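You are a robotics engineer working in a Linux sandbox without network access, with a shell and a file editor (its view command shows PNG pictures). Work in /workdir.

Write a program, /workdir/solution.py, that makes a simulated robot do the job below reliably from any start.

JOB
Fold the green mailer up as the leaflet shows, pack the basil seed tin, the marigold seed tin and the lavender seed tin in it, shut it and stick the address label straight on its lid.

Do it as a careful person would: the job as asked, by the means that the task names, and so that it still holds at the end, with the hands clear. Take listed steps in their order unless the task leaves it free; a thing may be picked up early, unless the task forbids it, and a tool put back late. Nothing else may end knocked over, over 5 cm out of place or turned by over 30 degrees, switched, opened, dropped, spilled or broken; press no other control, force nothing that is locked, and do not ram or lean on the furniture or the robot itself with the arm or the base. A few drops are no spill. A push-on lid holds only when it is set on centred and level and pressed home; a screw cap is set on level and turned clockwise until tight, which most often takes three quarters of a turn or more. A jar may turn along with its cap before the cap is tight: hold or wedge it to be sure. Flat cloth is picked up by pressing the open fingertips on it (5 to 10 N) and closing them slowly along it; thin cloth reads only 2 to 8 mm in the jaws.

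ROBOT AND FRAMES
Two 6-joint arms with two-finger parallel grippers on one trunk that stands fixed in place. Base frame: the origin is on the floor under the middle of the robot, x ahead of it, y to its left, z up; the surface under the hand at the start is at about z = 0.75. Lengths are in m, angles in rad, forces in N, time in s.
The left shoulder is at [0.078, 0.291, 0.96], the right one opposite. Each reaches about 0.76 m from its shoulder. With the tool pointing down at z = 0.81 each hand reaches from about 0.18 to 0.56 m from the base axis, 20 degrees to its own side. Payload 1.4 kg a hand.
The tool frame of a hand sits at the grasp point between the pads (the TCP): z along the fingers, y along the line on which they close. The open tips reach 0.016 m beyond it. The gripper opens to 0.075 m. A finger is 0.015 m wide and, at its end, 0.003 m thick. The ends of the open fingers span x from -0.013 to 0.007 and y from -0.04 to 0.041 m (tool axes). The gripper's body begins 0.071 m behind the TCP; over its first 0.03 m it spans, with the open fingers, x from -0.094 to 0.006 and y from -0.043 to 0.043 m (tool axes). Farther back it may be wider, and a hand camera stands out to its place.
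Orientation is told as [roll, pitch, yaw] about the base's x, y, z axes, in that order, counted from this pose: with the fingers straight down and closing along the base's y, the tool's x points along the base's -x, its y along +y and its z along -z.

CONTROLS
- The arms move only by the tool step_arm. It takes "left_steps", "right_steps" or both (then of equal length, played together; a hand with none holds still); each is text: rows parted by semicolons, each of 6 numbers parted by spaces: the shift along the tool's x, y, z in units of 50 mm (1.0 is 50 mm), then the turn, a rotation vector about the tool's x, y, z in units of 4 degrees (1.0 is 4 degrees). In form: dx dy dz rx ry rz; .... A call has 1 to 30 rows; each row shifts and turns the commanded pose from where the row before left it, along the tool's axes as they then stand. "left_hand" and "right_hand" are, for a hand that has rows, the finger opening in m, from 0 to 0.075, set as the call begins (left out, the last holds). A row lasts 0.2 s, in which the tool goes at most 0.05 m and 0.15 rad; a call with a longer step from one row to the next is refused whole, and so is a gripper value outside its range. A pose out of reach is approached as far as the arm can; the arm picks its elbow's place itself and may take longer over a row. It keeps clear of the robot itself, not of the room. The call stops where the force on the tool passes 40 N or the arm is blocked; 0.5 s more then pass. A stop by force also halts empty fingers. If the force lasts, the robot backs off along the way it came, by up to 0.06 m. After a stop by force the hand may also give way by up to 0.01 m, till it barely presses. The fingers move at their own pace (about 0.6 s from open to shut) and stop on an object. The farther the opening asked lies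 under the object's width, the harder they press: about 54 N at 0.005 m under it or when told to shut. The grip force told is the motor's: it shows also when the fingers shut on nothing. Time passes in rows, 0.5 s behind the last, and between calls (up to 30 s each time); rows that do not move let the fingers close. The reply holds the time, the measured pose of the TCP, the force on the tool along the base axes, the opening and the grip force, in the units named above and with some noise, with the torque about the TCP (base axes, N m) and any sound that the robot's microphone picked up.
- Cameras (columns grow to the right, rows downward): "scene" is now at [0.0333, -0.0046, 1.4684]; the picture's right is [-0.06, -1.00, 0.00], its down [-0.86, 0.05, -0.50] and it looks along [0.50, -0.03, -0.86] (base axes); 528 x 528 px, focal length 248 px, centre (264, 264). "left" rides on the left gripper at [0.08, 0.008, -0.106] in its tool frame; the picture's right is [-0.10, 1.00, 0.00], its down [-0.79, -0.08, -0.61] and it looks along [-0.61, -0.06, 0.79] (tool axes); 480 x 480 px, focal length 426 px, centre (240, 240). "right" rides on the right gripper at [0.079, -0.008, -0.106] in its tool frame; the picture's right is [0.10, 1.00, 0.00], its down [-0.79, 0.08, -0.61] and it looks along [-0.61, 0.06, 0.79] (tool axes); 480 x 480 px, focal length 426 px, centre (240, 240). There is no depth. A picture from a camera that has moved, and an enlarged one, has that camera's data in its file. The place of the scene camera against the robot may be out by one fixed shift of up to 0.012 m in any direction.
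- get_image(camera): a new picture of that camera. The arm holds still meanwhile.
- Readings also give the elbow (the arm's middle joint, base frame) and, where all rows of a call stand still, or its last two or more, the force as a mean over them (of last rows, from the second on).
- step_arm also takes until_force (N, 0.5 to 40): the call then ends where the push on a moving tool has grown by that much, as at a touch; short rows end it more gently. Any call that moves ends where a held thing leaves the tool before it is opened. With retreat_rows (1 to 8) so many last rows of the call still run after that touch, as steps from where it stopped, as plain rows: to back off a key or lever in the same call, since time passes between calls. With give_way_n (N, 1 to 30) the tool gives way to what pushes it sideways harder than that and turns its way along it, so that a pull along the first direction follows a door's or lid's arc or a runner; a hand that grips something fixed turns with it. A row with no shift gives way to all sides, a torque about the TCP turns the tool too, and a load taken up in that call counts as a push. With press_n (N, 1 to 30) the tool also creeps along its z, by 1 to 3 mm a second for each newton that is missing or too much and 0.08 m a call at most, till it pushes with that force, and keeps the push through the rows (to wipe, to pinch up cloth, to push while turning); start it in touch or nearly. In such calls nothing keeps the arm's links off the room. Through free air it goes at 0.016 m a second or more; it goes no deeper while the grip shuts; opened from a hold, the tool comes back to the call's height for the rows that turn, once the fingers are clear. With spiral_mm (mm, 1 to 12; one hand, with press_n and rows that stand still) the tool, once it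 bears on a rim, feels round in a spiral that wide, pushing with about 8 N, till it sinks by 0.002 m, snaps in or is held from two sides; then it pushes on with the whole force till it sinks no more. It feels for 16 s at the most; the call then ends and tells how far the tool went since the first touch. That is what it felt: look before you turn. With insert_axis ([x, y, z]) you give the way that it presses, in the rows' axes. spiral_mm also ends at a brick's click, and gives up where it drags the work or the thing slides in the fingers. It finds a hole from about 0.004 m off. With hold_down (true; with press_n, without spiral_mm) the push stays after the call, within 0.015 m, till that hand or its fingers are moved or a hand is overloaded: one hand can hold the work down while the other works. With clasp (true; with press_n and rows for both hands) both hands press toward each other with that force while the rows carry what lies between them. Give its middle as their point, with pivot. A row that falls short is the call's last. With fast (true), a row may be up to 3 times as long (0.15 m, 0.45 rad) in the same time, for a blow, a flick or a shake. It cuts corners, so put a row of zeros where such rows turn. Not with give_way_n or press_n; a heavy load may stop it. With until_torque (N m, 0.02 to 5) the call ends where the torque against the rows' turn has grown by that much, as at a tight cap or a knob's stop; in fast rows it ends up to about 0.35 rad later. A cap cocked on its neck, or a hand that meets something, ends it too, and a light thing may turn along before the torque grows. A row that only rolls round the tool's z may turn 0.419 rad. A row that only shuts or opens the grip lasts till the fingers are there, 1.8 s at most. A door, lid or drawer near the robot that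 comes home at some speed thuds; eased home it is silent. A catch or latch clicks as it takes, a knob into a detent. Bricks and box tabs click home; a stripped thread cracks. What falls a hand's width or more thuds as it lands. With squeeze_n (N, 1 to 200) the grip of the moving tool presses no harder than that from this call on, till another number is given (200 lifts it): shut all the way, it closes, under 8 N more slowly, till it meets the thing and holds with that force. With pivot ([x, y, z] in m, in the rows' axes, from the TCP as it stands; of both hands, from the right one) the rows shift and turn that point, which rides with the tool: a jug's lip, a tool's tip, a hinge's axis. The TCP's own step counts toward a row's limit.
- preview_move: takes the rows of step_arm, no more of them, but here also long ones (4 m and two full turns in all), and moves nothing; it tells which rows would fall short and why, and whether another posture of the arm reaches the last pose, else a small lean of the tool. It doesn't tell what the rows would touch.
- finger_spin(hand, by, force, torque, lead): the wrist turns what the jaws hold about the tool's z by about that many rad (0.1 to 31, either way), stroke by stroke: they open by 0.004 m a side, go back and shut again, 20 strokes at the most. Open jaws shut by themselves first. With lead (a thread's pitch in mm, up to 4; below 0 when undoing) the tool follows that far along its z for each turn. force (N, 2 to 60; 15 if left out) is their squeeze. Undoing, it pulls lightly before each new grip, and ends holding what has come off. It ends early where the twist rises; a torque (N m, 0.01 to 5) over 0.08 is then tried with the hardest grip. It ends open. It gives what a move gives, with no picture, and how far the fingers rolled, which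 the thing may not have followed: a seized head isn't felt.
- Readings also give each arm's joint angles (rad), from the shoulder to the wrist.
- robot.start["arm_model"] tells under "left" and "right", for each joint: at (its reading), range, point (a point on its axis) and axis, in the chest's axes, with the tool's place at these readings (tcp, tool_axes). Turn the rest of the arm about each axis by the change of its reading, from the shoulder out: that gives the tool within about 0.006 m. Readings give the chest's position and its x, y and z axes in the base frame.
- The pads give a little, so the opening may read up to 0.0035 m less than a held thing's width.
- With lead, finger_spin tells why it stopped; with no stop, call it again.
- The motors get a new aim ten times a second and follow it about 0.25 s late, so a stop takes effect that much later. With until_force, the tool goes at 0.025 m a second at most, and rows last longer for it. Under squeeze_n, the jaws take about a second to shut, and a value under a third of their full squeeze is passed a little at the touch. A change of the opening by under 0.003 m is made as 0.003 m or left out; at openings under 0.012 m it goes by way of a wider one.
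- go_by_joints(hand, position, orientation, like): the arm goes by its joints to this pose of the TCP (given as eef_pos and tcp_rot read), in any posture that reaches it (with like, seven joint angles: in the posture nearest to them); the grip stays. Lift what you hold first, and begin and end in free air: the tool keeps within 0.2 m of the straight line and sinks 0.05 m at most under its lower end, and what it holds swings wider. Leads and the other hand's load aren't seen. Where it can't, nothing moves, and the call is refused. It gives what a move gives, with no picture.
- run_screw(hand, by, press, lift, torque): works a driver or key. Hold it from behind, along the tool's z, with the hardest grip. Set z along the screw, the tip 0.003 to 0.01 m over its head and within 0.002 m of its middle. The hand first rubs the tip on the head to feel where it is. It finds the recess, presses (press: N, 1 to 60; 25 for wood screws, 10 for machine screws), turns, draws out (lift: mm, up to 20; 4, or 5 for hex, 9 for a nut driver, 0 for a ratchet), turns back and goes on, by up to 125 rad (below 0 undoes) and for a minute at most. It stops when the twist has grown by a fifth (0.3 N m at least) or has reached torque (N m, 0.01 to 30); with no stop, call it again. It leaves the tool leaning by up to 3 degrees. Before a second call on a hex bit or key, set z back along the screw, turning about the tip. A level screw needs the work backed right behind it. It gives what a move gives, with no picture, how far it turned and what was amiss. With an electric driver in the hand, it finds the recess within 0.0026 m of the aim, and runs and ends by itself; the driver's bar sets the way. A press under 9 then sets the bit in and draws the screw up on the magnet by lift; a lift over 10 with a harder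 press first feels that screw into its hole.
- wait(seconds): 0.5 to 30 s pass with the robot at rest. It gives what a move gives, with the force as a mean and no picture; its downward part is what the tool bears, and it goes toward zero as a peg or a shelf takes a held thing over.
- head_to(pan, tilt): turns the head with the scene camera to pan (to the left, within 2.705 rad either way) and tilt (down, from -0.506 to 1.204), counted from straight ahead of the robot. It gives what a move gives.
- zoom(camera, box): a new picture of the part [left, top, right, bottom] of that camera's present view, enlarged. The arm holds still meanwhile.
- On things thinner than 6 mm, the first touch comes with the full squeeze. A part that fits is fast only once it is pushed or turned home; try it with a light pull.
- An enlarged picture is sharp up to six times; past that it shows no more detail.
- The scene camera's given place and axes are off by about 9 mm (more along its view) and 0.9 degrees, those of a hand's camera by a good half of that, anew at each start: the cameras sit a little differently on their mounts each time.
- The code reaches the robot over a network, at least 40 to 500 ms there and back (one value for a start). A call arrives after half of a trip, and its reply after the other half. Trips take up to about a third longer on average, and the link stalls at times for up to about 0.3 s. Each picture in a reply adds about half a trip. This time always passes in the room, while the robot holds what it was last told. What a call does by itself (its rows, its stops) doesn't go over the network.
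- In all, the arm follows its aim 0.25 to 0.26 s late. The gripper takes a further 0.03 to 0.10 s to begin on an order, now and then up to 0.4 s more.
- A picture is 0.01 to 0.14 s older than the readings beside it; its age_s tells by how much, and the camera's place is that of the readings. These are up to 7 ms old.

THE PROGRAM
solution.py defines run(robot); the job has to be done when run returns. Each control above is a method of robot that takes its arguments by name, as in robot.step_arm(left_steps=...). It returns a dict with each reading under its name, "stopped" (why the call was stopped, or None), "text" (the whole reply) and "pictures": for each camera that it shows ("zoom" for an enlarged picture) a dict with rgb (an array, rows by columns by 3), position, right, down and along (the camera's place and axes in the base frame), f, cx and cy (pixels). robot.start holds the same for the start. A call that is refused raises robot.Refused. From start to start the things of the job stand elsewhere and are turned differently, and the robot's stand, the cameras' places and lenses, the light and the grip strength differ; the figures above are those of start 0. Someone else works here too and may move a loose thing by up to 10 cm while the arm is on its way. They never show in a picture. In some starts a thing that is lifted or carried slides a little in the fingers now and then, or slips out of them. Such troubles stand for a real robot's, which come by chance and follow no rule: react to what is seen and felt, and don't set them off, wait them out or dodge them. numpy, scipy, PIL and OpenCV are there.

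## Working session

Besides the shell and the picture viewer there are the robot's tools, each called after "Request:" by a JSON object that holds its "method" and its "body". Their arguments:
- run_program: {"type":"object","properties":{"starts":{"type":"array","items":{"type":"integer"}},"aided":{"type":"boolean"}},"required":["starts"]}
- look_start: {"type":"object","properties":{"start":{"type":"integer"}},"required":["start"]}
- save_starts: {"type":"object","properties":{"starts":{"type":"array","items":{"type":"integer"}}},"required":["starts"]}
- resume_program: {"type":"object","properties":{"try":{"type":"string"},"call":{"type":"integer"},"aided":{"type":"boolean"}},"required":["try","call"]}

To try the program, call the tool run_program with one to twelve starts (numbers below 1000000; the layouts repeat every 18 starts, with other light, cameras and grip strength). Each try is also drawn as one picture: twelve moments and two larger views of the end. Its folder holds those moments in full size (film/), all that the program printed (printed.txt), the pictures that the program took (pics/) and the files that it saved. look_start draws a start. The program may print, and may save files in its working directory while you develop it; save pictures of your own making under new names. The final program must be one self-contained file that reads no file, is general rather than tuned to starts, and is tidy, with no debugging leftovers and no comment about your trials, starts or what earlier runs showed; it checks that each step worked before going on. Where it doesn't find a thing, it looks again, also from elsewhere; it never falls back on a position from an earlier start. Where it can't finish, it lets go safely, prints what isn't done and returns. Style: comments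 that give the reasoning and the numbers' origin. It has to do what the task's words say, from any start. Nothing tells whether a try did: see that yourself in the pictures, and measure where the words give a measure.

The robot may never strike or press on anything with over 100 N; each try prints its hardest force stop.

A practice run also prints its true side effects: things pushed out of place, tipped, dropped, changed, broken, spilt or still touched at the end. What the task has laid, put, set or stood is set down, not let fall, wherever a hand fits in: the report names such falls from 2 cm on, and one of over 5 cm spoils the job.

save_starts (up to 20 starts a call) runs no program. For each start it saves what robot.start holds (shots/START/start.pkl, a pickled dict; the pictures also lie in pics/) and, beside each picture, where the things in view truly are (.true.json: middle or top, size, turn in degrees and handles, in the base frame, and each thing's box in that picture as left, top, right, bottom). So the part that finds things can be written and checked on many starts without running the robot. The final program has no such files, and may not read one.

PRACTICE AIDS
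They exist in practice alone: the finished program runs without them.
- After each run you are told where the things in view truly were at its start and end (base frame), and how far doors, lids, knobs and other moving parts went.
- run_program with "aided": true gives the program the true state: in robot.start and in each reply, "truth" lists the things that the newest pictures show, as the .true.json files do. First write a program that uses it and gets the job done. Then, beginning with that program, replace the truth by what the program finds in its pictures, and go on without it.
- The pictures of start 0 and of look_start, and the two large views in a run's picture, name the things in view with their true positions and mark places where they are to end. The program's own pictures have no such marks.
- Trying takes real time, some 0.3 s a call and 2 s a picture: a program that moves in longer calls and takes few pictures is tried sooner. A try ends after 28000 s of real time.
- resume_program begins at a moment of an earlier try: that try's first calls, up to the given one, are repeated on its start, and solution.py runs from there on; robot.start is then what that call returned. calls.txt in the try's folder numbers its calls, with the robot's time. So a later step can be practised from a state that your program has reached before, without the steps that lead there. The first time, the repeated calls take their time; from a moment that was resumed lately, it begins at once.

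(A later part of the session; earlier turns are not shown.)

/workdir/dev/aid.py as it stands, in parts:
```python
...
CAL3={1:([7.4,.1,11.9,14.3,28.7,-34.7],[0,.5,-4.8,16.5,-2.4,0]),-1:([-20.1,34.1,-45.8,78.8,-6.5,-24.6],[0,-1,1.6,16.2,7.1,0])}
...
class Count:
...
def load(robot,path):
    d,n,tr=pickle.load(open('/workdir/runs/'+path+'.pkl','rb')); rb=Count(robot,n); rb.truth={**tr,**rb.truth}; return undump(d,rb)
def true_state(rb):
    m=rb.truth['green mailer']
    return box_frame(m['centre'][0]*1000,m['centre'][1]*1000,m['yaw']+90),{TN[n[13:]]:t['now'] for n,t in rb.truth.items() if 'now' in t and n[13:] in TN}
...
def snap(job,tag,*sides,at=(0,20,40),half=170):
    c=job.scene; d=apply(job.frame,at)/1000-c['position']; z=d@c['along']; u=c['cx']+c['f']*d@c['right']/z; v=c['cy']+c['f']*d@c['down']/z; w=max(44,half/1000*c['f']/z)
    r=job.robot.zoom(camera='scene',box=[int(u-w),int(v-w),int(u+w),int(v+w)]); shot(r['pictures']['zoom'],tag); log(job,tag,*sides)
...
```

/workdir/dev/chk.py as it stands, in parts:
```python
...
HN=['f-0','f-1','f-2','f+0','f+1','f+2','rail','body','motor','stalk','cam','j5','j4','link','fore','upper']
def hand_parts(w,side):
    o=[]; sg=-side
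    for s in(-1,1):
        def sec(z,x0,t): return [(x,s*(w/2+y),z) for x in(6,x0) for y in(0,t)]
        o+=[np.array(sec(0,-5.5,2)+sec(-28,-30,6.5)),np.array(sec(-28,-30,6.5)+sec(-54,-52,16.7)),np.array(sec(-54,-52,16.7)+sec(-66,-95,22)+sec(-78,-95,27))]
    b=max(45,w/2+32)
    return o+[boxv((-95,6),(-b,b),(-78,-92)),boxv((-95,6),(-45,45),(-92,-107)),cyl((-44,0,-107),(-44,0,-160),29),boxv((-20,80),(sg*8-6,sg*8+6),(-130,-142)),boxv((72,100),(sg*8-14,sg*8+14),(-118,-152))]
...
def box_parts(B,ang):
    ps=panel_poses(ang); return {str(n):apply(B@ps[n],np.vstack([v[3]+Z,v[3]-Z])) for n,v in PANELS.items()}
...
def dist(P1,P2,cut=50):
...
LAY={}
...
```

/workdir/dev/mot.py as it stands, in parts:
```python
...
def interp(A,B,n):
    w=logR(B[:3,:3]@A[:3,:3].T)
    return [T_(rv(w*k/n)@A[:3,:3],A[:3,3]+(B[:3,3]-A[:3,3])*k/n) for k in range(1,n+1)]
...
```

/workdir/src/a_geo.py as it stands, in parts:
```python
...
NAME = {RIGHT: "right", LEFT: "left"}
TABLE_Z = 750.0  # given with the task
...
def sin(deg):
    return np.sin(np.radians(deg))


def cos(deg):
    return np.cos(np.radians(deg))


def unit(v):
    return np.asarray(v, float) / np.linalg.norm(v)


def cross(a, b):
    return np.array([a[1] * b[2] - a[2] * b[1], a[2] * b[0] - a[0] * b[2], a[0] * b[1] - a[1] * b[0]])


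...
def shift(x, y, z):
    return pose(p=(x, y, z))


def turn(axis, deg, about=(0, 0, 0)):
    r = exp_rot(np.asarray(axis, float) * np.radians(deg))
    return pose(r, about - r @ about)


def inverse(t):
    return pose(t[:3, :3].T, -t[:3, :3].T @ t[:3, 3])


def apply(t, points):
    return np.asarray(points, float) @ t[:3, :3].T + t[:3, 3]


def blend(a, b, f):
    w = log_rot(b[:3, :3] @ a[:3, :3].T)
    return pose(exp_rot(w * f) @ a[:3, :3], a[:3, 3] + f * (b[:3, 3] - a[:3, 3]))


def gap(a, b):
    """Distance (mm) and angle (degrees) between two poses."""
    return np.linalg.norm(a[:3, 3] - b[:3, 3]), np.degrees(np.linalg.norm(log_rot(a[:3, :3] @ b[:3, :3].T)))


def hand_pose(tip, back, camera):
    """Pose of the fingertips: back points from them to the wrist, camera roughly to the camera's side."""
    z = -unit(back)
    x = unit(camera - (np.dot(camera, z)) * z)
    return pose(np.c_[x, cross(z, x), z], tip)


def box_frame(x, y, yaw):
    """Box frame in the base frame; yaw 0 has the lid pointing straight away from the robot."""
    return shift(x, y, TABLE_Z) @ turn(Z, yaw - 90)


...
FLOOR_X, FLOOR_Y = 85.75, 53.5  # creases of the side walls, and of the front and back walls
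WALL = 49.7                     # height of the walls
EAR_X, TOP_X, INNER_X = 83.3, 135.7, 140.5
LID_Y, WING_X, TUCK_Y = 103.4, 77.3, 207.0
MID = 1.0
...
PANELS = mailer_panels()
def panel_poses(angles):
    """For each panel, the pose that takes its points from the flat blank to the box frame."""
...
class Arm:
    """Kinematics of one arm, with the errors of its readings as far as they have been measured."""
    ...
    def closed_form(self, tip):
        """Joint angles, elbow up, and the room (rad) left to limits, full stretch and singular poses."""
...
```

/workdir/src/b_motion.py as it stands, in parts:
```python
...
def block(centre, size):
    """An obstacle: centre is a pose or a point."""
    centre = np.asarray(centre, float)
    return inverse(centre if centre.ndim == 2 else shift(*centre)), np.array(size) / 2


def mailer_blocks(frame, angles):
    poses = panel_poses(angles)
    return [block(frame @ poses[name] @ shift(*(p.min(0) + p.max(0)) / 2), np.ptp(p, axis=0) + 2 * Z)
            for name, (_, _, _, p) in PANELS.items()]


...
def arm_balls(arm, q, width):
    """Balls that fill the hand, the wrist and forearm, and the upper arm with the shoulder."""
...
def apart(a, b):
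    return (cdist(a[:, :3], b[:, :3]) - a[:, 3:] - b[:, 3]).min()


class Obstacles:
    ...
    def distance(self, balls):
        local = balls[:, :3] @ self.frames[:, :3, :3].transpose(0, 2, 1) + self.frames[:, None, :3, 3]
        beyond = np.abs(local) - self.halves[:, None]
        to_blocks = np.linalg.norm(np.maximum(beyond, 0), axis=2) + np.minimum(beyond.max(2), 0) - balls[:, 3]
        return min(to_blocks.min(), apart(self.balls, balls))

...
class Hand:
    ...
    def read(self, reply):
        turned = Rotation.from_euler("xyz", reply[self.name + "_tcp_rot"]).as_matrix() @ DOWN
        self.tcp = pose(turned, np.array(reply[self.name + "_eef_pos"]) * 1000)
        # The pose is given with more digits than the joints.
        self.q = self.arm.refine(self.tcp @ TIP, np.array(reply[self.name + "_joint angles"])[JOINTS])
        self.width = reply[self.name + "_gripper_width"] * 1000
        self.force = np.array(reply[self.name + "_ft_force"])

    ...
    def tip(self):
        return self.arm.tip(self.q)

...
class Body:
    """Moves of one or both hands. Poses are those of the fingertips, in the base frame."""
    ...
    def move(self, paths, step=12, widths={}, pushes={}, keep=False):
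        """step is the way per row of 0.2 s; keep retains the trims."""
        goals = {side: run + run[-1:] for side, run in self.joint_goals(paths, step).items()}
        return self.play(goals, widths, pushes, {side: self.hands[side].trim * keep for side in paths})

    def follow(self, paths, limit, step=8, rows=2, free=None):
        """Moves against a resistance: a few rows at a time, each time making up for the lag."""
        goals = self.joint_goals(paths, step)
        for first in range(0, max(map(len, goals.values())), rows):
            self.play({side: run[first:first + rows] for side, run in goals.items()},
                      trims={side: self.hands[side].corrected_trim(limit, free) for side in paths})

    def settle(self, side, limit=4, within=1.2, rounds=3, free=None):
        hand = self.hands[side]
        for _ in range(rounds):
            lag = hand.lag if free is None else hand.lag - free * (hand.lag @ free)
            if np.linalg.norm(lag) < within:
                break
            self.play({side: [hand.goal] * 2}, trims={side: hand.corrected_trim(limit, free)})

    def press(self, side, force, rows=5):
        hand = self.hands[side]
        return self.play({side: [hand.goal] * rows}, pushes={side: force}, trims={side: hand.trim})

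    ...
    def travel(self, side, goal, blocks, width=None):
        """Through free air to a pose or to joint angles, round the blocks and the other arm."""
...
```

```bash
cd /workdir && cat > src/d_moves.py <<'EOF'


# ---------------------------------------------------------------- the hands' poses, in the box frame

def lean(right, back):
    """Direction from the fingertips to the wrist of a hand that leans by so many degrees."""
    return unit([np.tan(np.radians(right)), np.tan(np.radians(back)), 1])


def back_off(distance):
    return shift(0, 0, -distance)


def touching(point, back, camera, finger=None, width=0):
    """Pose that has at point the camera-side corner of the fingertip which lies toward finger."""
    axes = hand_pose((0, 0, 0), back, camera)
    across = 0 if finger is None else np.sign(axes[:3, 1] @ finger) * width / 2
    return shift(*(point - apply(axes, (6, across, 0)))) @ axes


def along(keys, parts):
    keys = np.array(keys, float)
    return [a + (b - a) * f for a, b in zip(keys, keys[1:]) for f in np.linspace(0, 1, parts + 1)[1:]]


def floor_hold(side, x=30, y=0):
    """Fingertips on the floor; the hand leans out over its own side wall to leave room for the other."""
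    return touching(np.array([side * x, y, 2]), lean(side * 36, 0), side * X)


class Edge:
    """The free edge of a flat flap. A fingertip is too blunt to get under it. So one finger presses on
    the card behind the crease, the other squeezes against the edge and lifts it by friction as the
    hand tilts; the crease keeps enough of that bend for a fingertip."""
    SPAN, UNDER = 62, 40

    def __init__(self, point, outward, camera, camera_lean):
        self.point, self.outward, self.camera = np.array(point, float), outward, camera
        self.upright = Z + camera * np.tan(np.radians(camera_lean))

    def pry(self, tilt):
        # Turned by 4 degrees so that the fingertip's lowest corner meets the edge first.
        heel = self.point - self.SPAN * self.outward + 2 * Z
        flat = touching(heel, self.upright + .03 * self.outward, self.camera, -self.outward, self.SPAN + 6)
        return turn(cross(self.outward, Z), tilt, heel) @ turn(cross(self.outward, self.camera), 4, heel) @ flat

    def lift(self, inward, z, slope=30):
        back = self.upright + self.outward * np.tan(np.radians(slope))
        return touching(self.point - inward * self.outward + z * Z, back, self.camera, self.outward, self.UNDER)


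def front_edge(side):
    return Edge((side * 72, -103, 0), -Y, side * X, 28)


def side_edge(side):
    return Edge((side * 188.5, -6, 0), side * X, -Y, 12)


def front_arc(side, angle):
    radius = np.interp(angle, [10, 60], [45, 38])
    return front_edge(side).lift(WALL - radius * cos(angle), 1 + radius * sin(angle))


def wall_grasp(side, angle):
    return panel_poses({"front": angle})["front"] @ hand_pose((side * 50, -FLOOR_Y - 27, MID), (side * sin(35), -cos(35), 0), side * X)


def wing_grasp(side, back=0, lid=0, wing=50):
    on_wing = hand_pose((side * 90, 158, MID), (side * cos(10), sin(10), 0), -Y)
    return panel_poses({"back": back, "lid": lid, ("wing", side): wing})["wing", side] @ on_wing


def raised(angle):
    """The blank tilted up about the tuck's edge."""
    return turn(X, -angle, np.array([0, 253.3, 0]))


def ear_push(side, end, angle, z=24):
    """Shut fingers on the outside of an ear; end is -1 at the front wall and +1 at the back wall."""
    r, off = 34, 5
    at = (side * (EAR_X + r * cos(angle) + off * sin(angle)), end * (FLOOR_Y + 1.5 - r * sin(angle) + off * cos(angle)), z)
    return hand_pose(at, lean(side * 36, -6 * end), side * X)


def roll_pose(side, x, z, width):
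    """Open across a side wall, with the inner fingertip at x and z."""
    return touching(np.array([side * x, -6, z]), lean(0, -15), -Y, -side * X, width)


BACK_KEYS = [(0, 0), (45, -25), (90, -55), (120, -78), (150, -100)]
EOF
cat > dev/x0.py <<'EOF'
def room_of(L):
    e=L['edge']; tx,ty=L['tray']; lx,ly=L['label']
    return [block((e+500,0,700),(1000,3000,100)),block((tx,ty,770),(176,176,42)),block((lx+24,ly,787),(145,120,76)),block((e+480,0,900),(140,1000,400)),block((-30,0,700),(90,90,1400)),block((50,0,825),(240,850,80))]
def card_points(*states):
    P=[]
    for angles in states:
        poses=panel_poses(angles)
        for name,(_,_,_,o) in PANELS.items(): P.append(apply(poses[name],np.vstack([o,(o+np.roll(o,1,0))/2])))
    return np.unique(np.round(np.vstack(P)/8)*8,axis=0)
def frame_of(F): return np.array([F[0,3],F[1,3],np.degrees(np.arctan2(F[1,0],F[0,0]))+90])
def frame_score(j,F,needs,card,least=-9,why=None):
    things=j.things; feet=np.array([(x,y,0) for x in(-35,35) for y in(-35,35)])
    s=min(1,1+(apply(F,feet)[:,0].min()-j.edge)/15); Q=[]
    if why is not None: why.append((s,'edge'))
    for k,need in enumerate(needs):
        Q.append({})
        for side,(T,w) in need.items():
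            if s<=least: return -9
            q,room=j.hands[side].arm.closed_form(F@T); s=min(s,room/.3); Q[-1][side]=q
            if why is not None: why.append((room/.3,'reach %d %d'%(k,side)))
    d=things.distance(np.c_[apply(F,card),np.zeros(len(card))])/20; s=min(s,d)
    if why is not None: why.append((d,'card'))
    for k,(need,qs) in enumerate(zip(needs,Q)):
        balls=[]
        for side,(T,w) in need.items():
            if s<=least: return -9
            a=j.hands[side].arm; hand,fore,upper=arm_balls(a,qs[side]-a.offset,w); balls.append(np.vstack([hand,fore]))
            d=min(things.distance(balls[-1]),apart(upper,hand),fore[:,2].min()-38-TABLE_Z)/25; s=min(s,d)
            if why is not None: why.append((d,'clear %d %d'%(k,side)))
        if len(balls)==2:
            d=apart(*balls)/12; s=min(s,d)
            if why is not None: why.append((d,'hands %d'%k))
    return s
def best_frame(j,needs,card,near,show=True,n=2500):
    j.things=Obstacles(j.room[1:])
    def score(p,least):
        F=box_frame(*p); d,a=gap(F,near); cost=d/1500+a/400
        return frame_score(j,F,needs,card,least+cost)-cost
    rng=np.random.default_rng(0); best=frame_of(near); top=score(best,-9)
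    for k in range(n):
        p=rng.uniform((j.edge,-280,-80),(500,160,80)) if k<n*.6 else best+rng.normal(size=3)*(15,15,4)*rng.uniform(.2,1.5)
        s=score(p,top)
        if s>top: best,top=p,s
    why=[]; j.score=frame_score(j,box_frame(*best),needs,card,why=why); j.why=' '.join('%s:%.2f'%(b,a) for a,b in sorted(why)[:3] if a<1)
    if show: print('   frame',np.round(best),'score %.2f'%j.score,j.why)
    return box_frame(*best)
def front_needs(s):
    e=front_edge(s); H={-s:(floor_hold(-s,48,18),50)}
    return [{**H,s:(T,w)} for T,w in((e.pry(26),62),(e.pry(0),68),(e.lift(-8,0),40),(front_arc(s,90),40),(front_arc(s,145),40))]
def back_needs(s):
    H={-s:(floor_hold(-s,30,-20),30)}
    return [{-s:(raised(18)@wall_grasp(-s,86),2),s:(raised(18)@wing_grasp(s)@back_off(b),46)} for b in(0,35)]+[{-s:(wall_grasp(-s,86),2),s:(wing_grasp(s,12),2)}]+[{**H,s:(wing_grasp(s,b,l)@back_off(10),2)} for b,l in BACK_KEYS[::2]]
def ear_needs(s):
    H={-s:(floor_hold(-s),40)}
    return [{**H,s:(ear_push(s,e,a),0)} for e in(-1,1) for a in(-20,80,155)]
def side_needs(s):
    H={-s:(floor_hold(-s),40)}; e=side_edge(s)
    return [{**H,s:(T,w)} for T,w in((e.pry(26),62),(e.pry(0),68),(e.lift(-8,0),40),(e.lift(100,80),40),(roll_pose(s,135,62,60),60),(roll_pose(s,45,62,60),60),(roll_pose(s,78,12,10),10))]
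class Exp(Body):
    def __init__(s,robot):
        Body.__init__(s,Count(robot,0)); s.scene={k:v for k,v in robot.start['pictures']['scene'].items() if k!='rgb'}
        for sd,h in s.hands.items(): h.arm.offset,h.arm.sag=[np.array(v)/1000 for v in CAL3[sd]]
        s.frame,s.angles=true_state(s.robot); s.edge=309
        s.room=room_of(dict(edge=309,tray=(514,238),label=(524,-420)))
    def see(s,tag='see',*sides,**kw):
        snap(s,tag,*sides,**kw); s.frame,s.angles=true_state(s.robot)
    def go(s,side,T,width=None): s.travel(side,s.frame@T,s.room+mailer_blocks(s.frame,s.angles),width)
    def to(s,side,*Ts,**kw): s.move({side:[s.frame@T for T in Ts]},**kw)
    def push_along(s,side,Ts,limit,**kw): s.follow({side:[s.frame@T for T in Ts]},limit,**kw)
    def rel(s,side): return inverse(s.frame)@s.hands[side].wanted
    def up(s,side,z): s.press(side,0*Z,rows=3); s.to(side,shift(0,0,z)@s.rel(side))
    def park(s,side): s.travel(side,hand_pose((290,-side*300,960),unit([-.3,0,1]),-X),s.room+mailer_blocks(s.frame,s.angles))
    def hold(s,side,T,width,F=None,force=14):
        s.go(side,shift(0,0,65)@T,width); s.to(side,shift(0,0,8)@T); s.settle(side); s.to(side,T,keep=True,step=4)
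        if F is not None and max(gap(F,s.frame)/np.array([8,3]))>1:
            s.press(side,-5*Z); s.follow({side:[blend(s.frame,F,f)@T for f in(.25,.5,.75,1)]},6,step=12,rows=4,free=Z); s.settle(side,6,free=Z); s.frame=F
        s.move({side:s.hands[side].tip@np.eye(4)},pushes={side:-force*Z}) if 0 else s.press(side,-force*Z)
        s.see('held',side)
EOF
cat > dev/mk.sh <<'EOF'
#!/bin/bash
cd /workdir; cat src/a_geo.py src/b_motion.py src/d_moves.py dev/aid.py dev/x0.py "$@" > solution.py; python3 -m py_compile solution.py
EOF
cat > dev/off.py <<'EOF'
# offline helpers: library + layouts
import pickle,json,itertools
exec(''.join(open('/workdir/'+f).read() for f in('src/a_geo.py','src/b_motion.py','src/d_moves.py','dev/x0.py')))
import sys; sys.path.insert(0,'/workdir/dev')
from chk import LAY,arm_parts,box_parts,env_parts,dist,draw,hand_parts,HN
_st=pickle.load(open('/workdir/shots/3/start.pkl','rb'))
ARMS={s:Arm(_st,s) for s in(1,-1)}
np.set_printoptions(precision=2,suppress=True,linewidth=200)
class FJ:
    def __init__(s,k):
        L=LAY[k]; s.room=room_of(L); s.edge=L['edge']; s.frame=box_frame(*L['box']); s.hands={sd:type('H',(),dict(arm=ARMS[sd])) for sd in(1,-1)}
def survey(variants,card,lays=range(18),n=2000):
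    for k in lays:
        j=FJ(k); o=[]
        for needs in variants:
            F=best_frame(j,needs,card,j.frame,show=False,n=n); o.append('%5.2f %-16s %-50s'%(j.score,np.round(frame_of(F)).astype(int),j.why))
        print('%2d e=%d'%(k,j.edge),' | '.join(o),flush=True)
def hp(side,T,w): return {n:apply(T,v) for n,v in zip(HN,hand_parts(w,side))}
TABLE={'table':np.array([(x,y,z) for x in(-900,900) for y in(-900,900) for z in(-50,0)],float)}
def check(need,angles,skip=(),lift=np.eye(4)):
    B={k:v for k,v in box_parts(lift,angles).items() if not any(str(x)==k for x in skip)}; H={s:hp(s,*need[s]) for s in need}; o=''
    for s in H: o+=' %s: box %s low %.0f'%(NAME[s][0],dist(H[s],B),min(v[:,2].min() for k,v in H[s].items() if k[0]!='f'))
    if len(H)==2: o+=' hands %s'%(dist(H[1],H[-1]),)
    print(o)
EOF
cat > /tmp/t.py <<'EOF'
exec(open('/workdir/dev/off.py').read())
print('front'); 
for n in front_needs(1): check(n,{},['floor','front'])
print('back')
for n,(b,l) in zip(back_needs(1)[3:],BACK_KEYS[::2]): check(n,{'front':86,'back':b,'lid':l,('wing',1):50},['floor',('wing',1)])
A={'front':86,'back':86,'lid':-50,('wing',1):25}
print('ear')
for n in ear_needs(1): check(n,A,['floor',('front ear',1),('back ear',1)])
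A.update({(e,s):88 for e in('front ear','back ear') for s in(1,-1)})
print('side')
for n in side_needs(1): check(n,A,['floor',('outer',1),('top',1),('inner',1)])
survey([front_needs(1),front_needs(-1)],card_points({}))
EOF
time python3 /tmp/t.py
```

```text
front
 l: box (8.1, 'f+0', 'back') low 42 r: box (11.7, 'f-0', "('outer', 1)") low 52 hands (23.7, 'f-2', 'f-2')
 l: box (8.1, 'f+0', 'back') low 42 r: box (8.3, 'f+0', "('front ear', 1)") low 61 hands (18.8, 'f-2', 'f-2')
 l: box (8.1, 'f+0', 'back') low 42 r: box (14.4, 'f+0', "('front ear', 1)") low 45 hands (50, None, None)
 l: box (8.1, 'f+0', 'back') low 42 r: box (37.7, 'f+0', "('front ear', 1)") low 84 hands (37.8, 'f-2', 'rail')
 l: box (8.1, 'f+0', 'back') low 42 r: box (23.9, 'f+0', "('outer', 1)") low 68 hands (21.1, 'f-2', 'rail')
back
 l: box (1.3, 'f-2', 'front') low 42 r: box (20.4, 'f+0', 'lid') low 36 hands (50, None, None)
 l: box (1.3, 'f-2', 'front') low 42 r: box (20.4, 'f+0', 'lid') low 125 hands (50, None, None)
 l: box (1.3, 'f-2', 'front') low 42 r: box (20.4, 'f+0', 'lid') low 77 hands (50, None, None)
ear
 l: box (13.4, 'rail', 'lid') low 42 r: box (24.0, 'f-0', 'front') low 59 hands (50, None, None)
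 l: box (13.4, 'rail', 'lid') low 42 r: box (18.0, 'f-0', "('outer', 1)") low 59 hands (46.5, 'f-2', 'f+2')
 l: box (13.4, 'rail', 'lid') low 42 r: box (12.1, 'f+1', 'front') low 59 hands (11.0, 'f-2', 'rail')
 l: box (13.4, 'rail', 'lid') low 42 r: box (0.0, 'f-1', "('wing', 1)") low 60 hands (50, None, None)
 l: box (13.4, 'rail', 'lid') low 42 r: box (18.2, 'f-0', "('outer', 1)") low 60 hands (46.5, 'f+2', 'f-2')
 l: box (13.4, 'rail', 'lid') low 42 r: box (5.1, 'rail', "('wing', 1)") low 60 hands (11.0, 'f+2', 'rail')
side
 l: box (13.4, 'rail', 'lid') low 42 r: box (1.6, 'f+2', "('wing', 1)") low 59 hands (50, None, None)
 l: box (13.4, 'rail', 'lid') low 42 r: box (0.6, 'f+2', "('wing', 1)") low 75 hands (50, None, None)
 l: box (13.4, 'rail', 'lid') low 42 r: box (50, None, None) low 50 hands (50, None, None)
 l: box (13.4, 'rail', 'lid') low 42 r: box (38.5, 'f-0', "('front ear', 1)") low 130 hands (43.8, 'f+0', 'f-2')
 l: box (13.4, 'rail', 'lid') low 42 r: box (50, None, None) low 137 hands (50, None, None)
 l: box (13.4, 'rail', 'lid') low 42 r: box (29.9, 'f-0', "('front ear', 1)") low 137 hands (13.1, 'rail', 'rail')
 l: box (13.4, 'rail', 'lid') low 42 r: box (1.9, 'f-0', "('front ear', 1)") low 87 hands (24.6, 'rail', 'f+2')
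 0 e=260  0.78 [397 -46  23]    reach 0 1:0.78 clear 2 1:0.80 card:0.80            |  1.00 [389 -68 -18]                                                      
 1 e=259  0.77 [394 -46  24]    reach 0 1:0.77 clear 2 1:0.77 clear 1 1:0.82       |  1.00 [386 -41 -13]                                                      
 2 e=259  0.79 [395 -19  23]    clear 2 1:0.79 reach 0 1:0.80 card:0.82            |  1.00 [377 -48 -22]                                                      
 3 e=309  0.96 [437 -91  10]    reach 0 1:0.96 clear 2 1:0.97                      |  1.00 [440 -87  -3]                                                      
 4 e=209  0.10 [ 355 -172   16] card:0.10 clear 2 1:0.10 reach 2 1:0.13            |  0.50 [ 351 -165  -24] clear 2 -1:0.50 reach 0 -1:0.54 card:0.57         
 5 e=259  0.32 [ 401 -166   16] clear 2 1:0.32 card:0.33 reach 1 1:0.36            |  0.94 [ 388 -184  -10] reach 0 -1:0.94 clear 2 -1:0.96 clear 1 -1:0.96   
 6 e=309  1.00 [433 -15   9]                                                       |  1.00 [436 -22  11]                                                      
 7 e=309  1.00 [436 -57  10]                                                       |  1.00 [434 -81  -9]                                                      
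 8 e=359  1.00 [468  -5   5]                                                       |  1.00 [470  -3  17]                                                      
 9 e=158  0.11 [322 -82  34]    clear 2 1:0.11 reach 2 1:0.12 card:0.13            |  0.58 [321 -63 -39]    reach 0 -1:0.58 clear 2 -1:0.58 clear 1 -1:0.58   
10 e=259  0.80 [393  20  22]    reach 0 1:0.80 clear 2 1:0.81 card:0.88            |  1.00 [374   6 -24]                                                      
11 e=209  0.62 [359  38  32]    reach 0 1:0.62 card:0.62 clear 2 1:0.65            |  0.91 [351  -9 -30]    card:0.91 clear 2 -1:0.91 reach 0 -1:0.92         
12 e=309  0.88 [ 439 -131    9] reach 0 1:0.88 card:0.89 clear 2 1:0.92            |  1.00 [ 426 -143   -7]                                                   
13 e=209  0.11 [ 353 -162   18] clear 2 1:0.11 reach 2 1:0.11 reach 1 1:0.25       |  0.59 [ 352 -146  -25] clear 1 -1:0.59 card:0.60 reach 0 -1:0.61         
14 e=209  0.15 [ 358 -123   25] reach 2 1:0.15 clear 2 1:0.15 reach 1 1:0.23       |  0.66 [ 351 -128  -26] card:0.66 clear 1 -1:0.66 reach 0 -1:0.67         
15 e=209  0.27 [ 361 -102   28] reach 2 1:0.27 reach 1 1:0.28 clear 2 1:0.29       |  0.65 [ 351 -127  -26] clear 1 -1:0.65 clear 2 -1:0.66 reach 0 -1:0.67   
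16 e=298  0.85 [ 429 -117   13] reach 0 1:0.85 clear 2 1:0.85 card:0.87            |  1.00 [ 428 -100    5]                                                   
17 e=359  1.00 [ 463 -161    0]                                                    |  1.00 [ 436 -132   -6]                                                   
real	0m43.705s
user	0m37.952s
sys	0m0.244s
```

```bash
cd /workdir && python3 - <<'EOF'
import re
s=open('src/d_moves.py').read()
s=s.replace('''def floor_hold(side, x=30, y=0):''','''def floor_hold(side, x=30, y=0, back=0):''').replace("lean(side * 36, 0), side * X)\n\n\nclass","lean(side * 36, back), side * X)\n\n\nclass")
s=s.replace('''    SPAN, UNDER = 62, 40

    def __init__(self, point, outward, camera, camera_lean):
        self.point, self.outward, self.camera = np.array(point, float), outward, camera''','''    UNDER = 40

    def __init__(self, point, outward, span, camera, camera_lean):
        self.point, self.outward, self.span, self.camera = np.array(point, float), outward, span, camera''').replace('self.SPAN','self.span')
s=s.replace("Edge((side * 72, -103, 0), -Y, side * X, 28)","Edge((side * 72, -103, 0), -Y, 62, side * X, 28)").replace("Edge((side * 188.5, -6, 0), side * X, -Y, 12)","Edge((side * 188.5, -22, 0), side * X, 57, -Y, 18)")
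s=s.replace("r, off = 34, 5","r, off = np.interp(angle, [20, 80], [40, 34]), 5").replace("lean(side * 36, -6 * end)","lean(side * 41, -6 * end)").replace("angle, z=24","angle, z=22")
open('src/d_moves.py','w').write(s)
s=open('dev/x0.py').read()
s=s.replace("floor_hold(-s,30,-20),30","floor_hold(-s,30,-19,5),20").replace("        s.move({side:s.hands[side].tip@np.eye(4)},pushes={side:-force*Z}) if 0 else s.press(side,-force*Z)","        s.press(side,-force*Z)")
open('dev/x0.py','w').write(s)
EOF
cat > /tmp/t.py <<'EOF'
exec(open('/workdir/dev/off.py').read())
for n,(b,l) in zip(back_needs(1)[3:],BACK_KEYS[::2]): check(n,{'front':86,'back':b,'lid':l,('wing',1):50},['floor',('wing',1)])
A={'front':86,'back':86,'lid':-50,('wing',1):25}
print('ear')
for n in ear_needs(1): check(n,A,['floor',('front ear',1),('back ear',1)])
A.update({(e,s):88 for e in('front ear','back ear') for s in(1,-1)})
print('side')
for n in side_needs(1): check(n,A,['floor',('outer',1),('top',1),('inner',1)])
survey([back_needs(1),back_needs(-1)],card_points({'front':86}),n=1500)
EOF
cat > /tmp/t2.py <<'EOF'
exec(open('/workdir/dev/off.py').read())
A={'front':86,'back':86,'lid':-50}
survey([ear_needs(1),ear_needs(-1)],card_points(A),n=1500)
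survey([side_needs(1),side_needs(-1)],card_points(A),n=1500)
EOF
python3 /tmp/t2.py > /tmp/t2.out & python3 /tmp/t.py; wait; cat /tmp/t2.out
```

```text
 l: box (11.9, 'f-2', 'front') low 40 r: box (20.4, 'f+0', 'lid') low 36 hands (50, None, None)
 l: box (11.9, 'f-2', 'front') low 40 r: box (20.4, 'f+0', 'lid') low 125 hands (50, None, None)
 l: box (4.5, 'rail', 'lid') low 40 r: box (20.4, 'f+0', 'lid') low 77 hands (50, None, None)
ear
 l: box (13.4, 'rail', 'lid') low 42 r: box (23.9, 'f-0', "('outer', 1)") low 43 hands (50, None, None)
 l: box (13.4, 'rail', 'lid') low 42 r: box (15.5, 'f-0', "('outer', 1)") low 43 hands (50, None, None)
 l: box (13.4, 'rail', 'lid') low 42 r: box (11.1, 'f+1', 'front') low 43 hands (20.5, 'f-2', 'rail')
 l: box (13.4, 'rail', 'lid') low 42 r: box (1.9, 'f-1', "('wing', 1)") low 45 hands (50, None, None)
 l: box (13.4, 'rail', 'lid') low 42 r: box (15.8, 'f-0', "('outer', 1)") low 45 hands (50, None, None)
 l: box (13.4, 'rail', 'lid') low 42 r: box (0.2, 'rail', "('wing', 1)") low 45 hands (20.5, 'f+2', 'rail')
side
 l: box (13.4, 'rail', 'lid') low 42 r: box (0.0, 'f+2', "('front ear', 1)") low 56 hands (48.2, 'rail', 'f+2')
 l: box (13.4, 'rail', 'lid') low 42 r: box (25.5, 'f+2', "('wing', 1)") low 73 hands (50, None, None)
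 l: box (13.4, 'rail', 'lid') low 42 r: box (50, None, None) low 49 hands (50, None, None)
 l: box (13.4, 'rail', 'lid') low 42 r: box (31.9, 'f-0', "('front ear', 1)") low 129 hands (41.6, 'f+0', 'f-2')
 l: box (13.4, 'rail', 'lid') low 42 r: box (50, None, None) low 137 hands (50, None, None)
 l: box (13.4, 'rail', 'lid') low 42 r: box (29.9, 'f-0', "('front ear', 1)") low 137 hands (13.1, 'rail', 'rail')
 l: box (13.4, 'rail', 'lid') low 42 r: box (1.9, 'f-0', "('front ear', 1)") low 87 hands (24.6, 'rail', 'f+2')
 0 e=260  0.56 [370  -6 -22]    reach 1 1:0.56 clear 1 1:0.57 card:0.60            |  0.62 [370 -88  21]    clear 5 -1:0.62 clear 1 -1:0.64 reach 0 1:0.65    
 1 e=259  0.67 [377   1 -23]    card:0.67 clear 1 1:0.68 reach 1 1:0.72            |  0.63 [374 -65  23]    reach 0 1:0.63 reach 1 1:0.63 clear 3 -1:0.63     
 2 e=259  0.52 [373  -4 -22]    card:0.52 clear 1 1:0.53 clear 5 1:0.65            |  0.59 [370 -74  22]    clear 1 -1:0.59 clear 5 -1:0.61 clear 3 -1:0.68   
 3 e=309  0.51 [376 -47 -25]    clear 5 1:0.51 clear 1 1:0.52 clear 3 -1:0.53      |  0.58 [ 364 -140   19] reach 0 1:0.58 reach 1 1:0.58 clear 5 -1:0.61     
 4 e=209 -0.07 [ 368 -132  -28] clear 5 1:-0.07 card:-0.07 reach 1 1:-0.05         | -0.19 [376  62  33]    clear 5 -1:-0.19 clear 3 1:-0.18 clear 4 1:-0.18  
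 5 e=259 -0.05 [ 371 -127  -28] card:-0.05 reach 1 1:-0.04 reach 0 -1:-0.01        |  0.06 [ 374 -175   20] clear 3 -1:0.06 reach 2 1:0.06 reach 1 -1:0.10    
 6 e=309  0.69 [368  41 -20]    clear 1 1:0.69 clear 5 1:0.70 clear 3 -1:0.70      |  0.76 [373 -56  21]    reach 0 1:0.76 reach 1 1:0.76 clear 5 -1:0.82     
 7 e=309  0.40 [367 -12 -21]    reach 1 1:0.40 clear 3 -1:0.42 clear 4 -1:0.42     |  0.69 [ 367 -103   20] clear 5 -1:0.69 reach 0 1:0.70 reach 1 1:0.70     
 8 e=359  0.38 [396  49 -24]    edge:0.38 reach 0 -1:0.39 reach 1 -1:0.39          |  0.36 [397 -63  23]    reach 0 1:0.36 reach 1 1:0.36 reach 1 -1:0.37     
 9 e=158 -0.89 [325  16 -18]    clear 1 1:-0.89 clear 5 1:-0.89 card:-0.87         | -1.11 [ 333 -189   25] clear 5 -1:-1.11 clear 1 -1:-1.08 card:-1.06      
10 e=259  0.70 [368  43 -20]    clear 5 1:0.70 reach 1 1:0.71 clear 1 1:0.78       |  0.69 [376 -22  23]    clear 1 -1:0.69 clear 3 -1:0.69 reach 0 1:0.69    
11 e=209  0.19 [355  35 -20]    clear 5 1:0.19 clear 1 1:0.20 card:0.21            | -0.06 [367  29  27]    card:-0.06 clear 5 -1:-0.03 clear 1 -1:-0.02      
12 e=309  0.22 [376 -95 -28]    reach 0 -1:0.22 reach 1 -1:0.22 clear 1 1:0.25     |  0.37 [ 355 -163   18] reach 1 -1:0.37 clear 5 -1:0.41 reach 2 1:0.41    
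13 e=209 -0.06 [ 367 -126  -27] card:-0.06 clear 5 1:-0.05 reach 1 1:-0.04         | -0.11 [ 358 -165   25] clear 1 -1:-0.11 reach 2 1:-0.11 clear 5 -1:-0.11 
14 e=209 -0.01 [ 363 -104  -25] reach 1 1:-0.01 card:0.01 clear 5 1:0.01           | -0.03 [ 365 -129   26] clear 1 -1:-0.03 clear 5 -1:-0.02 card:-0.00      
15 e=209 -0.01 [ 363 -104  -25] reach 1 1:-0.01 card:0.01 clear 5 1:0.01           | -0.03 [ 365 -129   26] clear 1 -1:-0.03 clear 5 -1:-0.02 card:-0.00      
16 e=298  0.15 [356 -53 -20]    reach 1 1:0.15 clear 5 1:0.16 card:0.18            |  0.44 [ 358 -156   18] reach 1 -1:0.44 clear 5 -1:0.49 reach 2 1:0.49    
17 e=359 -0.05 [390 -34 -24]    card:-0.05 edge:-0.03 clear 3 -1:-0.02             | -0.13 [ 388 -181   22] reach 2 1:-0.13 edge:-0.11 reach 1 -1:-0.07       
 0 e=260  1.00 [395 -69 -18]                                                       |  1.00 [ 394 -124  -18]                                                   
 1 e=259  1.00 [371  20  26]                                                       |  1.00 [ 336 -115    7]                                                   
 2 e=259  1.00 [441 -11 -36]    clear 0 1:1.00                                     |  1.00 [ 330 -106  -37]                                                   
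 3 e=309  1.00 [453 -70 -20]                                                       |  1.00 [420 -63  22]                                                      
 4 e=209  0.80 [ 354 -229  -20] reach 0 1:0.80 reach 0 -1:0.80 reach 1 -1:0.80     |  1.00 [ 293 -284  -21]                                                   
 5 e=259  1.00 [ 304 -109    3] card:1.00                                          |  1.00 [ 326 -236  -13]                                                   
 6 e=309  1.00 [440 -28 -17]                                                       |  1.00 [438 -29  26]                                                      
 7 e=309  1.00 [446 -72 -28]                                                       |  1.00 [ 386 -139  -22]                                                   
 8 e=359  1.00 [445  33  17]                                                       |  1.00 [464  -2  20]                                                      
 9 e=158  0.62 [276 -78  15]    clear 0 1:0.62 card:0.63 reach 0 1:0.67            |  1.00 [ 284 -195  -10]                                                   
10 e=259  1.00 [402  41 -25]                                                       |  1.00 [372 -64 -26]                                                      
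11 e=209  1.00 [350  72  18]                                                       |  1.00 [390 -34  18]                                                      
12 e=309  1.00 [ 414 -130  -28]                                                    |  1.00 [ 363 -213  -19]                                                   
13 e=209  0.82 [271 -88  11]    reach 0 1:0.82 clear 0 1:0.82 card:0.83            |  1.00 [ 303 -253  -24]                                                   
14 e=209  1.00 [275 -71  12]                                                       |  1.00 [ 309 -216   -1]                                                   
15 e=209  1.00 [275 -71  12]                                                       |  1.00 [ 321 -210   -5] clear 3 -1:1.00                                   
16 e=298  1.00 [436 -99   6]                                                       |  1.00 [ 429 -103   23]                                                   
17 e=359  1.00 [ 423 -135  -24]                                                    |  1.00 [ 402 -222  -11]                                                   
 0 e=260  1.00 [422 -66 -17]                                                       |  1.00 [396 -74 -18]                                                      
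 1 e=259  1.00 [394 -29  28]                                                       |  1.00 [426 -70  17]                                                      
 2 e=259  1.00 [463 -11 -32]                                                       |  1.00 [398 -39 -39]                                                      
 3 e=309  1.00 [461 -69 -10]    clear 0 -1:1.00 clear 1 -1:1.00 clear 2 -1:1.00    |  1.00 [ 437 -130   -3] clear 2 -1:1.00                                   
 4 e=209  1.00 [ 319 -172   22]                                                    |  0.73 [ 304 -220  -24] reach 5 -1:0.73 clear 2 -1:0.75 clear 0 -1:0.95   
 5 e=259  1.00 [ 419 -161    2]                                                    |  1.00 [ 323 -192  -34]                                                   
 6 e=309  1.00 [429 -33  -7]                                                       |  1.00 [441 -34  10]                                                      
 7 e=309  1.00 [451 -75 -27]                                                       |  1.00 [449 -77 -29]                                                      
 8 e=359  1.00 [459  29  17]                                                       |  1.00 [470  -3  17]                                                      
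 9 e=158  1.00 [305 -83  26]                                                       |  1.00 [ 341 -148  -12]                                                   
10 e=259  1.00 [383  36   8]                                                       |  1.00 [393  -9 -26]                                                      
11 e=209  1.00 [358  45  18]                                                       |  1.00 [411  11  14]                                                      
12 e=309  1.00 [ 432 -142  -19]                                                    |  1.00 [ 375 -156  -30]                                                   
13 e=209  1.00 [ 389 -154   -8]                                                    |  1.00 [ 332 -188  -31]                                                   
14 e=209  1.00 [ 350 -116   16]                                                    |  1.00 [ 369 -179    0]                                                   
15 e=209  1.00 [ 334 -116   16]                                                    |  1.00 [ 357 -181   -5]                                                   
16 e=298  1.00 [ 442 -103    5]                                                    |  1.00 [ 413 -110   11]                                                   
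17 e=359  1.00 [ 453 -137  -13]                                                    |  1.00 [ 413 -132    3]                                                   
```

```bash
cd /workdir && sed -i 's/rng.uniform((j.edge,-280,-80),(500,160,80))/rng.uniform((j.edge,-280,-110),(500,160,110))/' dev/x0.py && cat > /tmp/c.py <<'EOF'
exec(open('/workdir/dev/off.py').read())
def lid_grasp(s,b,l,x=0,g=10): return panel_poses({'back':b,'lid':l})['lid']@hand_pose((s*x,TUCK_Y-12,MID),(s*sin(g),cos(g),0),s*X)
def b8(s,g=10,hl=12):
    e=Edge((0,253.3,0),Y,62,s*X,g); H={-s:(touching(np.array([0,-14,2]),lean(s*hl,-13),s*X),0)}
    return [{**H,s:(T,w)} for T,w in((e.pry(26),62),(e.pry(0),68),(e.lift(-8,0,35),40),(lid_grasp(s,30,22,g=g),40),(lid_grasp(s,150,-82,g=g),2))]
def b11(s):
    e=Edge((s*119.1,160,0),s*X,62,-Y,20); H={-s:(floor_hold(-s,30,-19,0),20)}
    return [{**H,s:(T,w)} for T,w in((e.pry(26),62),(e.pry(0),68),(e.lift(-8,0,35),40),(hand_pose((s*30,175,64),lean(s*25,0),s*X),75),(lid_grasp(s,150,-82,30,25),2))]
EOF
(cat /tmp/c.py; echo "survey([b8(1),b8(-1)],card_points({'front':86}),n=2000)") > /tmp/t.py
(cat /tmp/c.py; echo "survey([b11(1),b11(-1)],card_points({'front':86}),n=2000)") > /tmp/t2.py
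python3 /tmp/t2.py > /tmp/t2.out & python3 /tmp/t.py; wait; cat /tmp/t2.out
```

```text
 0 e=260  1.00 [387  54 -64]                                                       |  1.00 [ 347 -101   58]                                                   
 1 e=259  1.00 [392  54 -64]                                                       |  1.00 [336 -87  56]                                                      
 2 e=259  1.00 [392  54 -64]                                                       |  1.00 [334 -93  55]                                                      
 3 e=309  1.00 [422 -12 -70]                                                       |  1.00 [ 424 -118  109]                                                   
 4 e=209  1.00 [370 -97 -81]                                                       | -0.02 [ 310 -205   55] clear 2 -1:-0.02 clear 0 1:0.10 clear 1 1:0.10    
 5 e=259  1.00 [ 425 -101  -77]                                                    |  0.18 [ 392 -205  105] clear 2 -1:0.18 card:0.26 clear 1 -1:0.38         
 6 e=309  1.00 [384  71 -63]                                                       |  1.00 [370 -63  60]                                                      
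 7 e=309  1.00 [401  27 -66]                                                       |  1.00 [ 388 -136   65]                                                   
 8 e=359  1.00 [416  83 -68]                                                       |  1.00 [419 -88  68]                                                      
 9 e=158  1.00 [338   1 -74]                                                       |  1.00 [ 337 -210   74]                                                   
10 e=259  1.00 [373 101 -62]                                                       |  1.00 [335 -43  56]                                                      
11 e=209  1.00 [345 101 -62]                                                       |  1.00 [344 -36  68]                                                      
12 e=309  1.00 [426 -58 -73]                                                       |  0.81 [ 415 -165  109] clear 2 -1:0.81 reach 0 -1:0.85                   
13 e=209  1.00 [390 -99 -79]                                                       |  0.18 [ 319 -209   58] clear 2 -1:0.18 reach 4 -1:0.19 card:0.24         
14 e=209  1.00 [369 -52 -77]    hands 4:1.00                                       |  0.76 [ 332 -232   75] reach 0 -1:0.76 clear 2 -1:0.77 reach 4 -1:0.81   
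15 e=209  1.00 [360 -52 -78]                                                       |  0.76 [ 332 -232   75] reach 0 -1:0.76 clear 2 -1:0.77 reach 4 -1:0.81   
16 e=298  1.00 [425 -61 -74]                                                       |  1.00 [ 375 -117  100] clear 2 -1:1.00                                   
17 e=359  1.00 [426 -57 -73]                                                       |  1.00 [ 411 -157  100]                                                   
 0 e=260  1.00 [382 -30 -11]                                                       |  1.00 [307 -37  -3]                                                      
 1 e=259  1.00 [369 -33  -8]                                                       |  1.00 [322 -46  10]                                                      
 2 e=259  1.00 [352   2 -41]                                                       |  1.00 [307 -11  -4]                                                      
 3 e=309  1.00 [379 -61 -11]                                                       |  0.40 [350 -68  36]    reach 0 -1:0.40 card:0.41 clear 1 -1:0.45         
 4 e=209  1.00 [ 330 -171  -48]                                                    | -0.05 [306 -16 -18]    card:-0.05 reach 3 -1:-0.05 clear 1 -1:-0.02      
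 5 e=259  1.00 [ 346 -141  -37]                                                    | -0.05 [337 249 -13]    card:-0.05 clear 0 -1:-0.05 reach 4 -1:-0.01      
 6 e=309  1.00 [371 -28 -40]                                                       |  1.00 [351 -10  10]                                                      
 7 e=309  1.00 [381 -40 -38]                                                       |  0.62 [340 -20  -1]    reach 0 -1:0.62 clear 2 -1:0.64 edge:0.67         
 8 e=359  0.96 [407 -38 -37]    edge:0.96 reach 0 1:0.98 card:0.99                 |  0.73 [405  12  41]    reach 0 -1:0.73 card:0.74 edge:0.76               
 9 e=158  1.00 [ 287 -101    6]                                                    |  0.80 [265 -90   3]    clear 0 1:0.80 clear 1 1:0.80 clear 2 1:0.80      
10 e=259  1.00 [335  35 -17]                                                       |  1.00 [323  36  -1]                                                      
11 e=209  1.00 [321  30   0]                                                       |  1.00 [338  11  18]                                                      
12 e=309  1.00 [ 384 -139  -39]                                                    | -0.05 [343 -97  37]    card:-0.05 clear 1 -1:-0.01 reach 0 -1:-0.01      
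13 e=209  1.00 [ 344 -145  -27]                                                    | -0.05 [289 -10 -24]    card:-0.05 clear 2 -1:0.00 reach 4 -1:0.04        
14 e=209  1.00 [ 328 -126   -4]                                                    |  0.46 [ 250 -106    1] clear 2 -1:0.46 clear 0 1:0.47 clear 1 1:0.47     
15 e=209  1.00 [ 328 -122   -5]                                                    |  0.45 [ 249 -107    2] clear 2 -1:0.45 clear 0 1:0.48 clear 1 1:0.48     
16 e=298  1.00 [ 430 -100  -23]                                                    |  0.30 [337 -86  36]    reach 0 -1:0.30 card:0.33 edge:0.33               
17 e=359  1.00 [ 412 -135  -34]                                                    | -0.05 [379 232   0]    card:-0.05 clear 0 -1:-0.04 reach 4 -1:-0.03      
```

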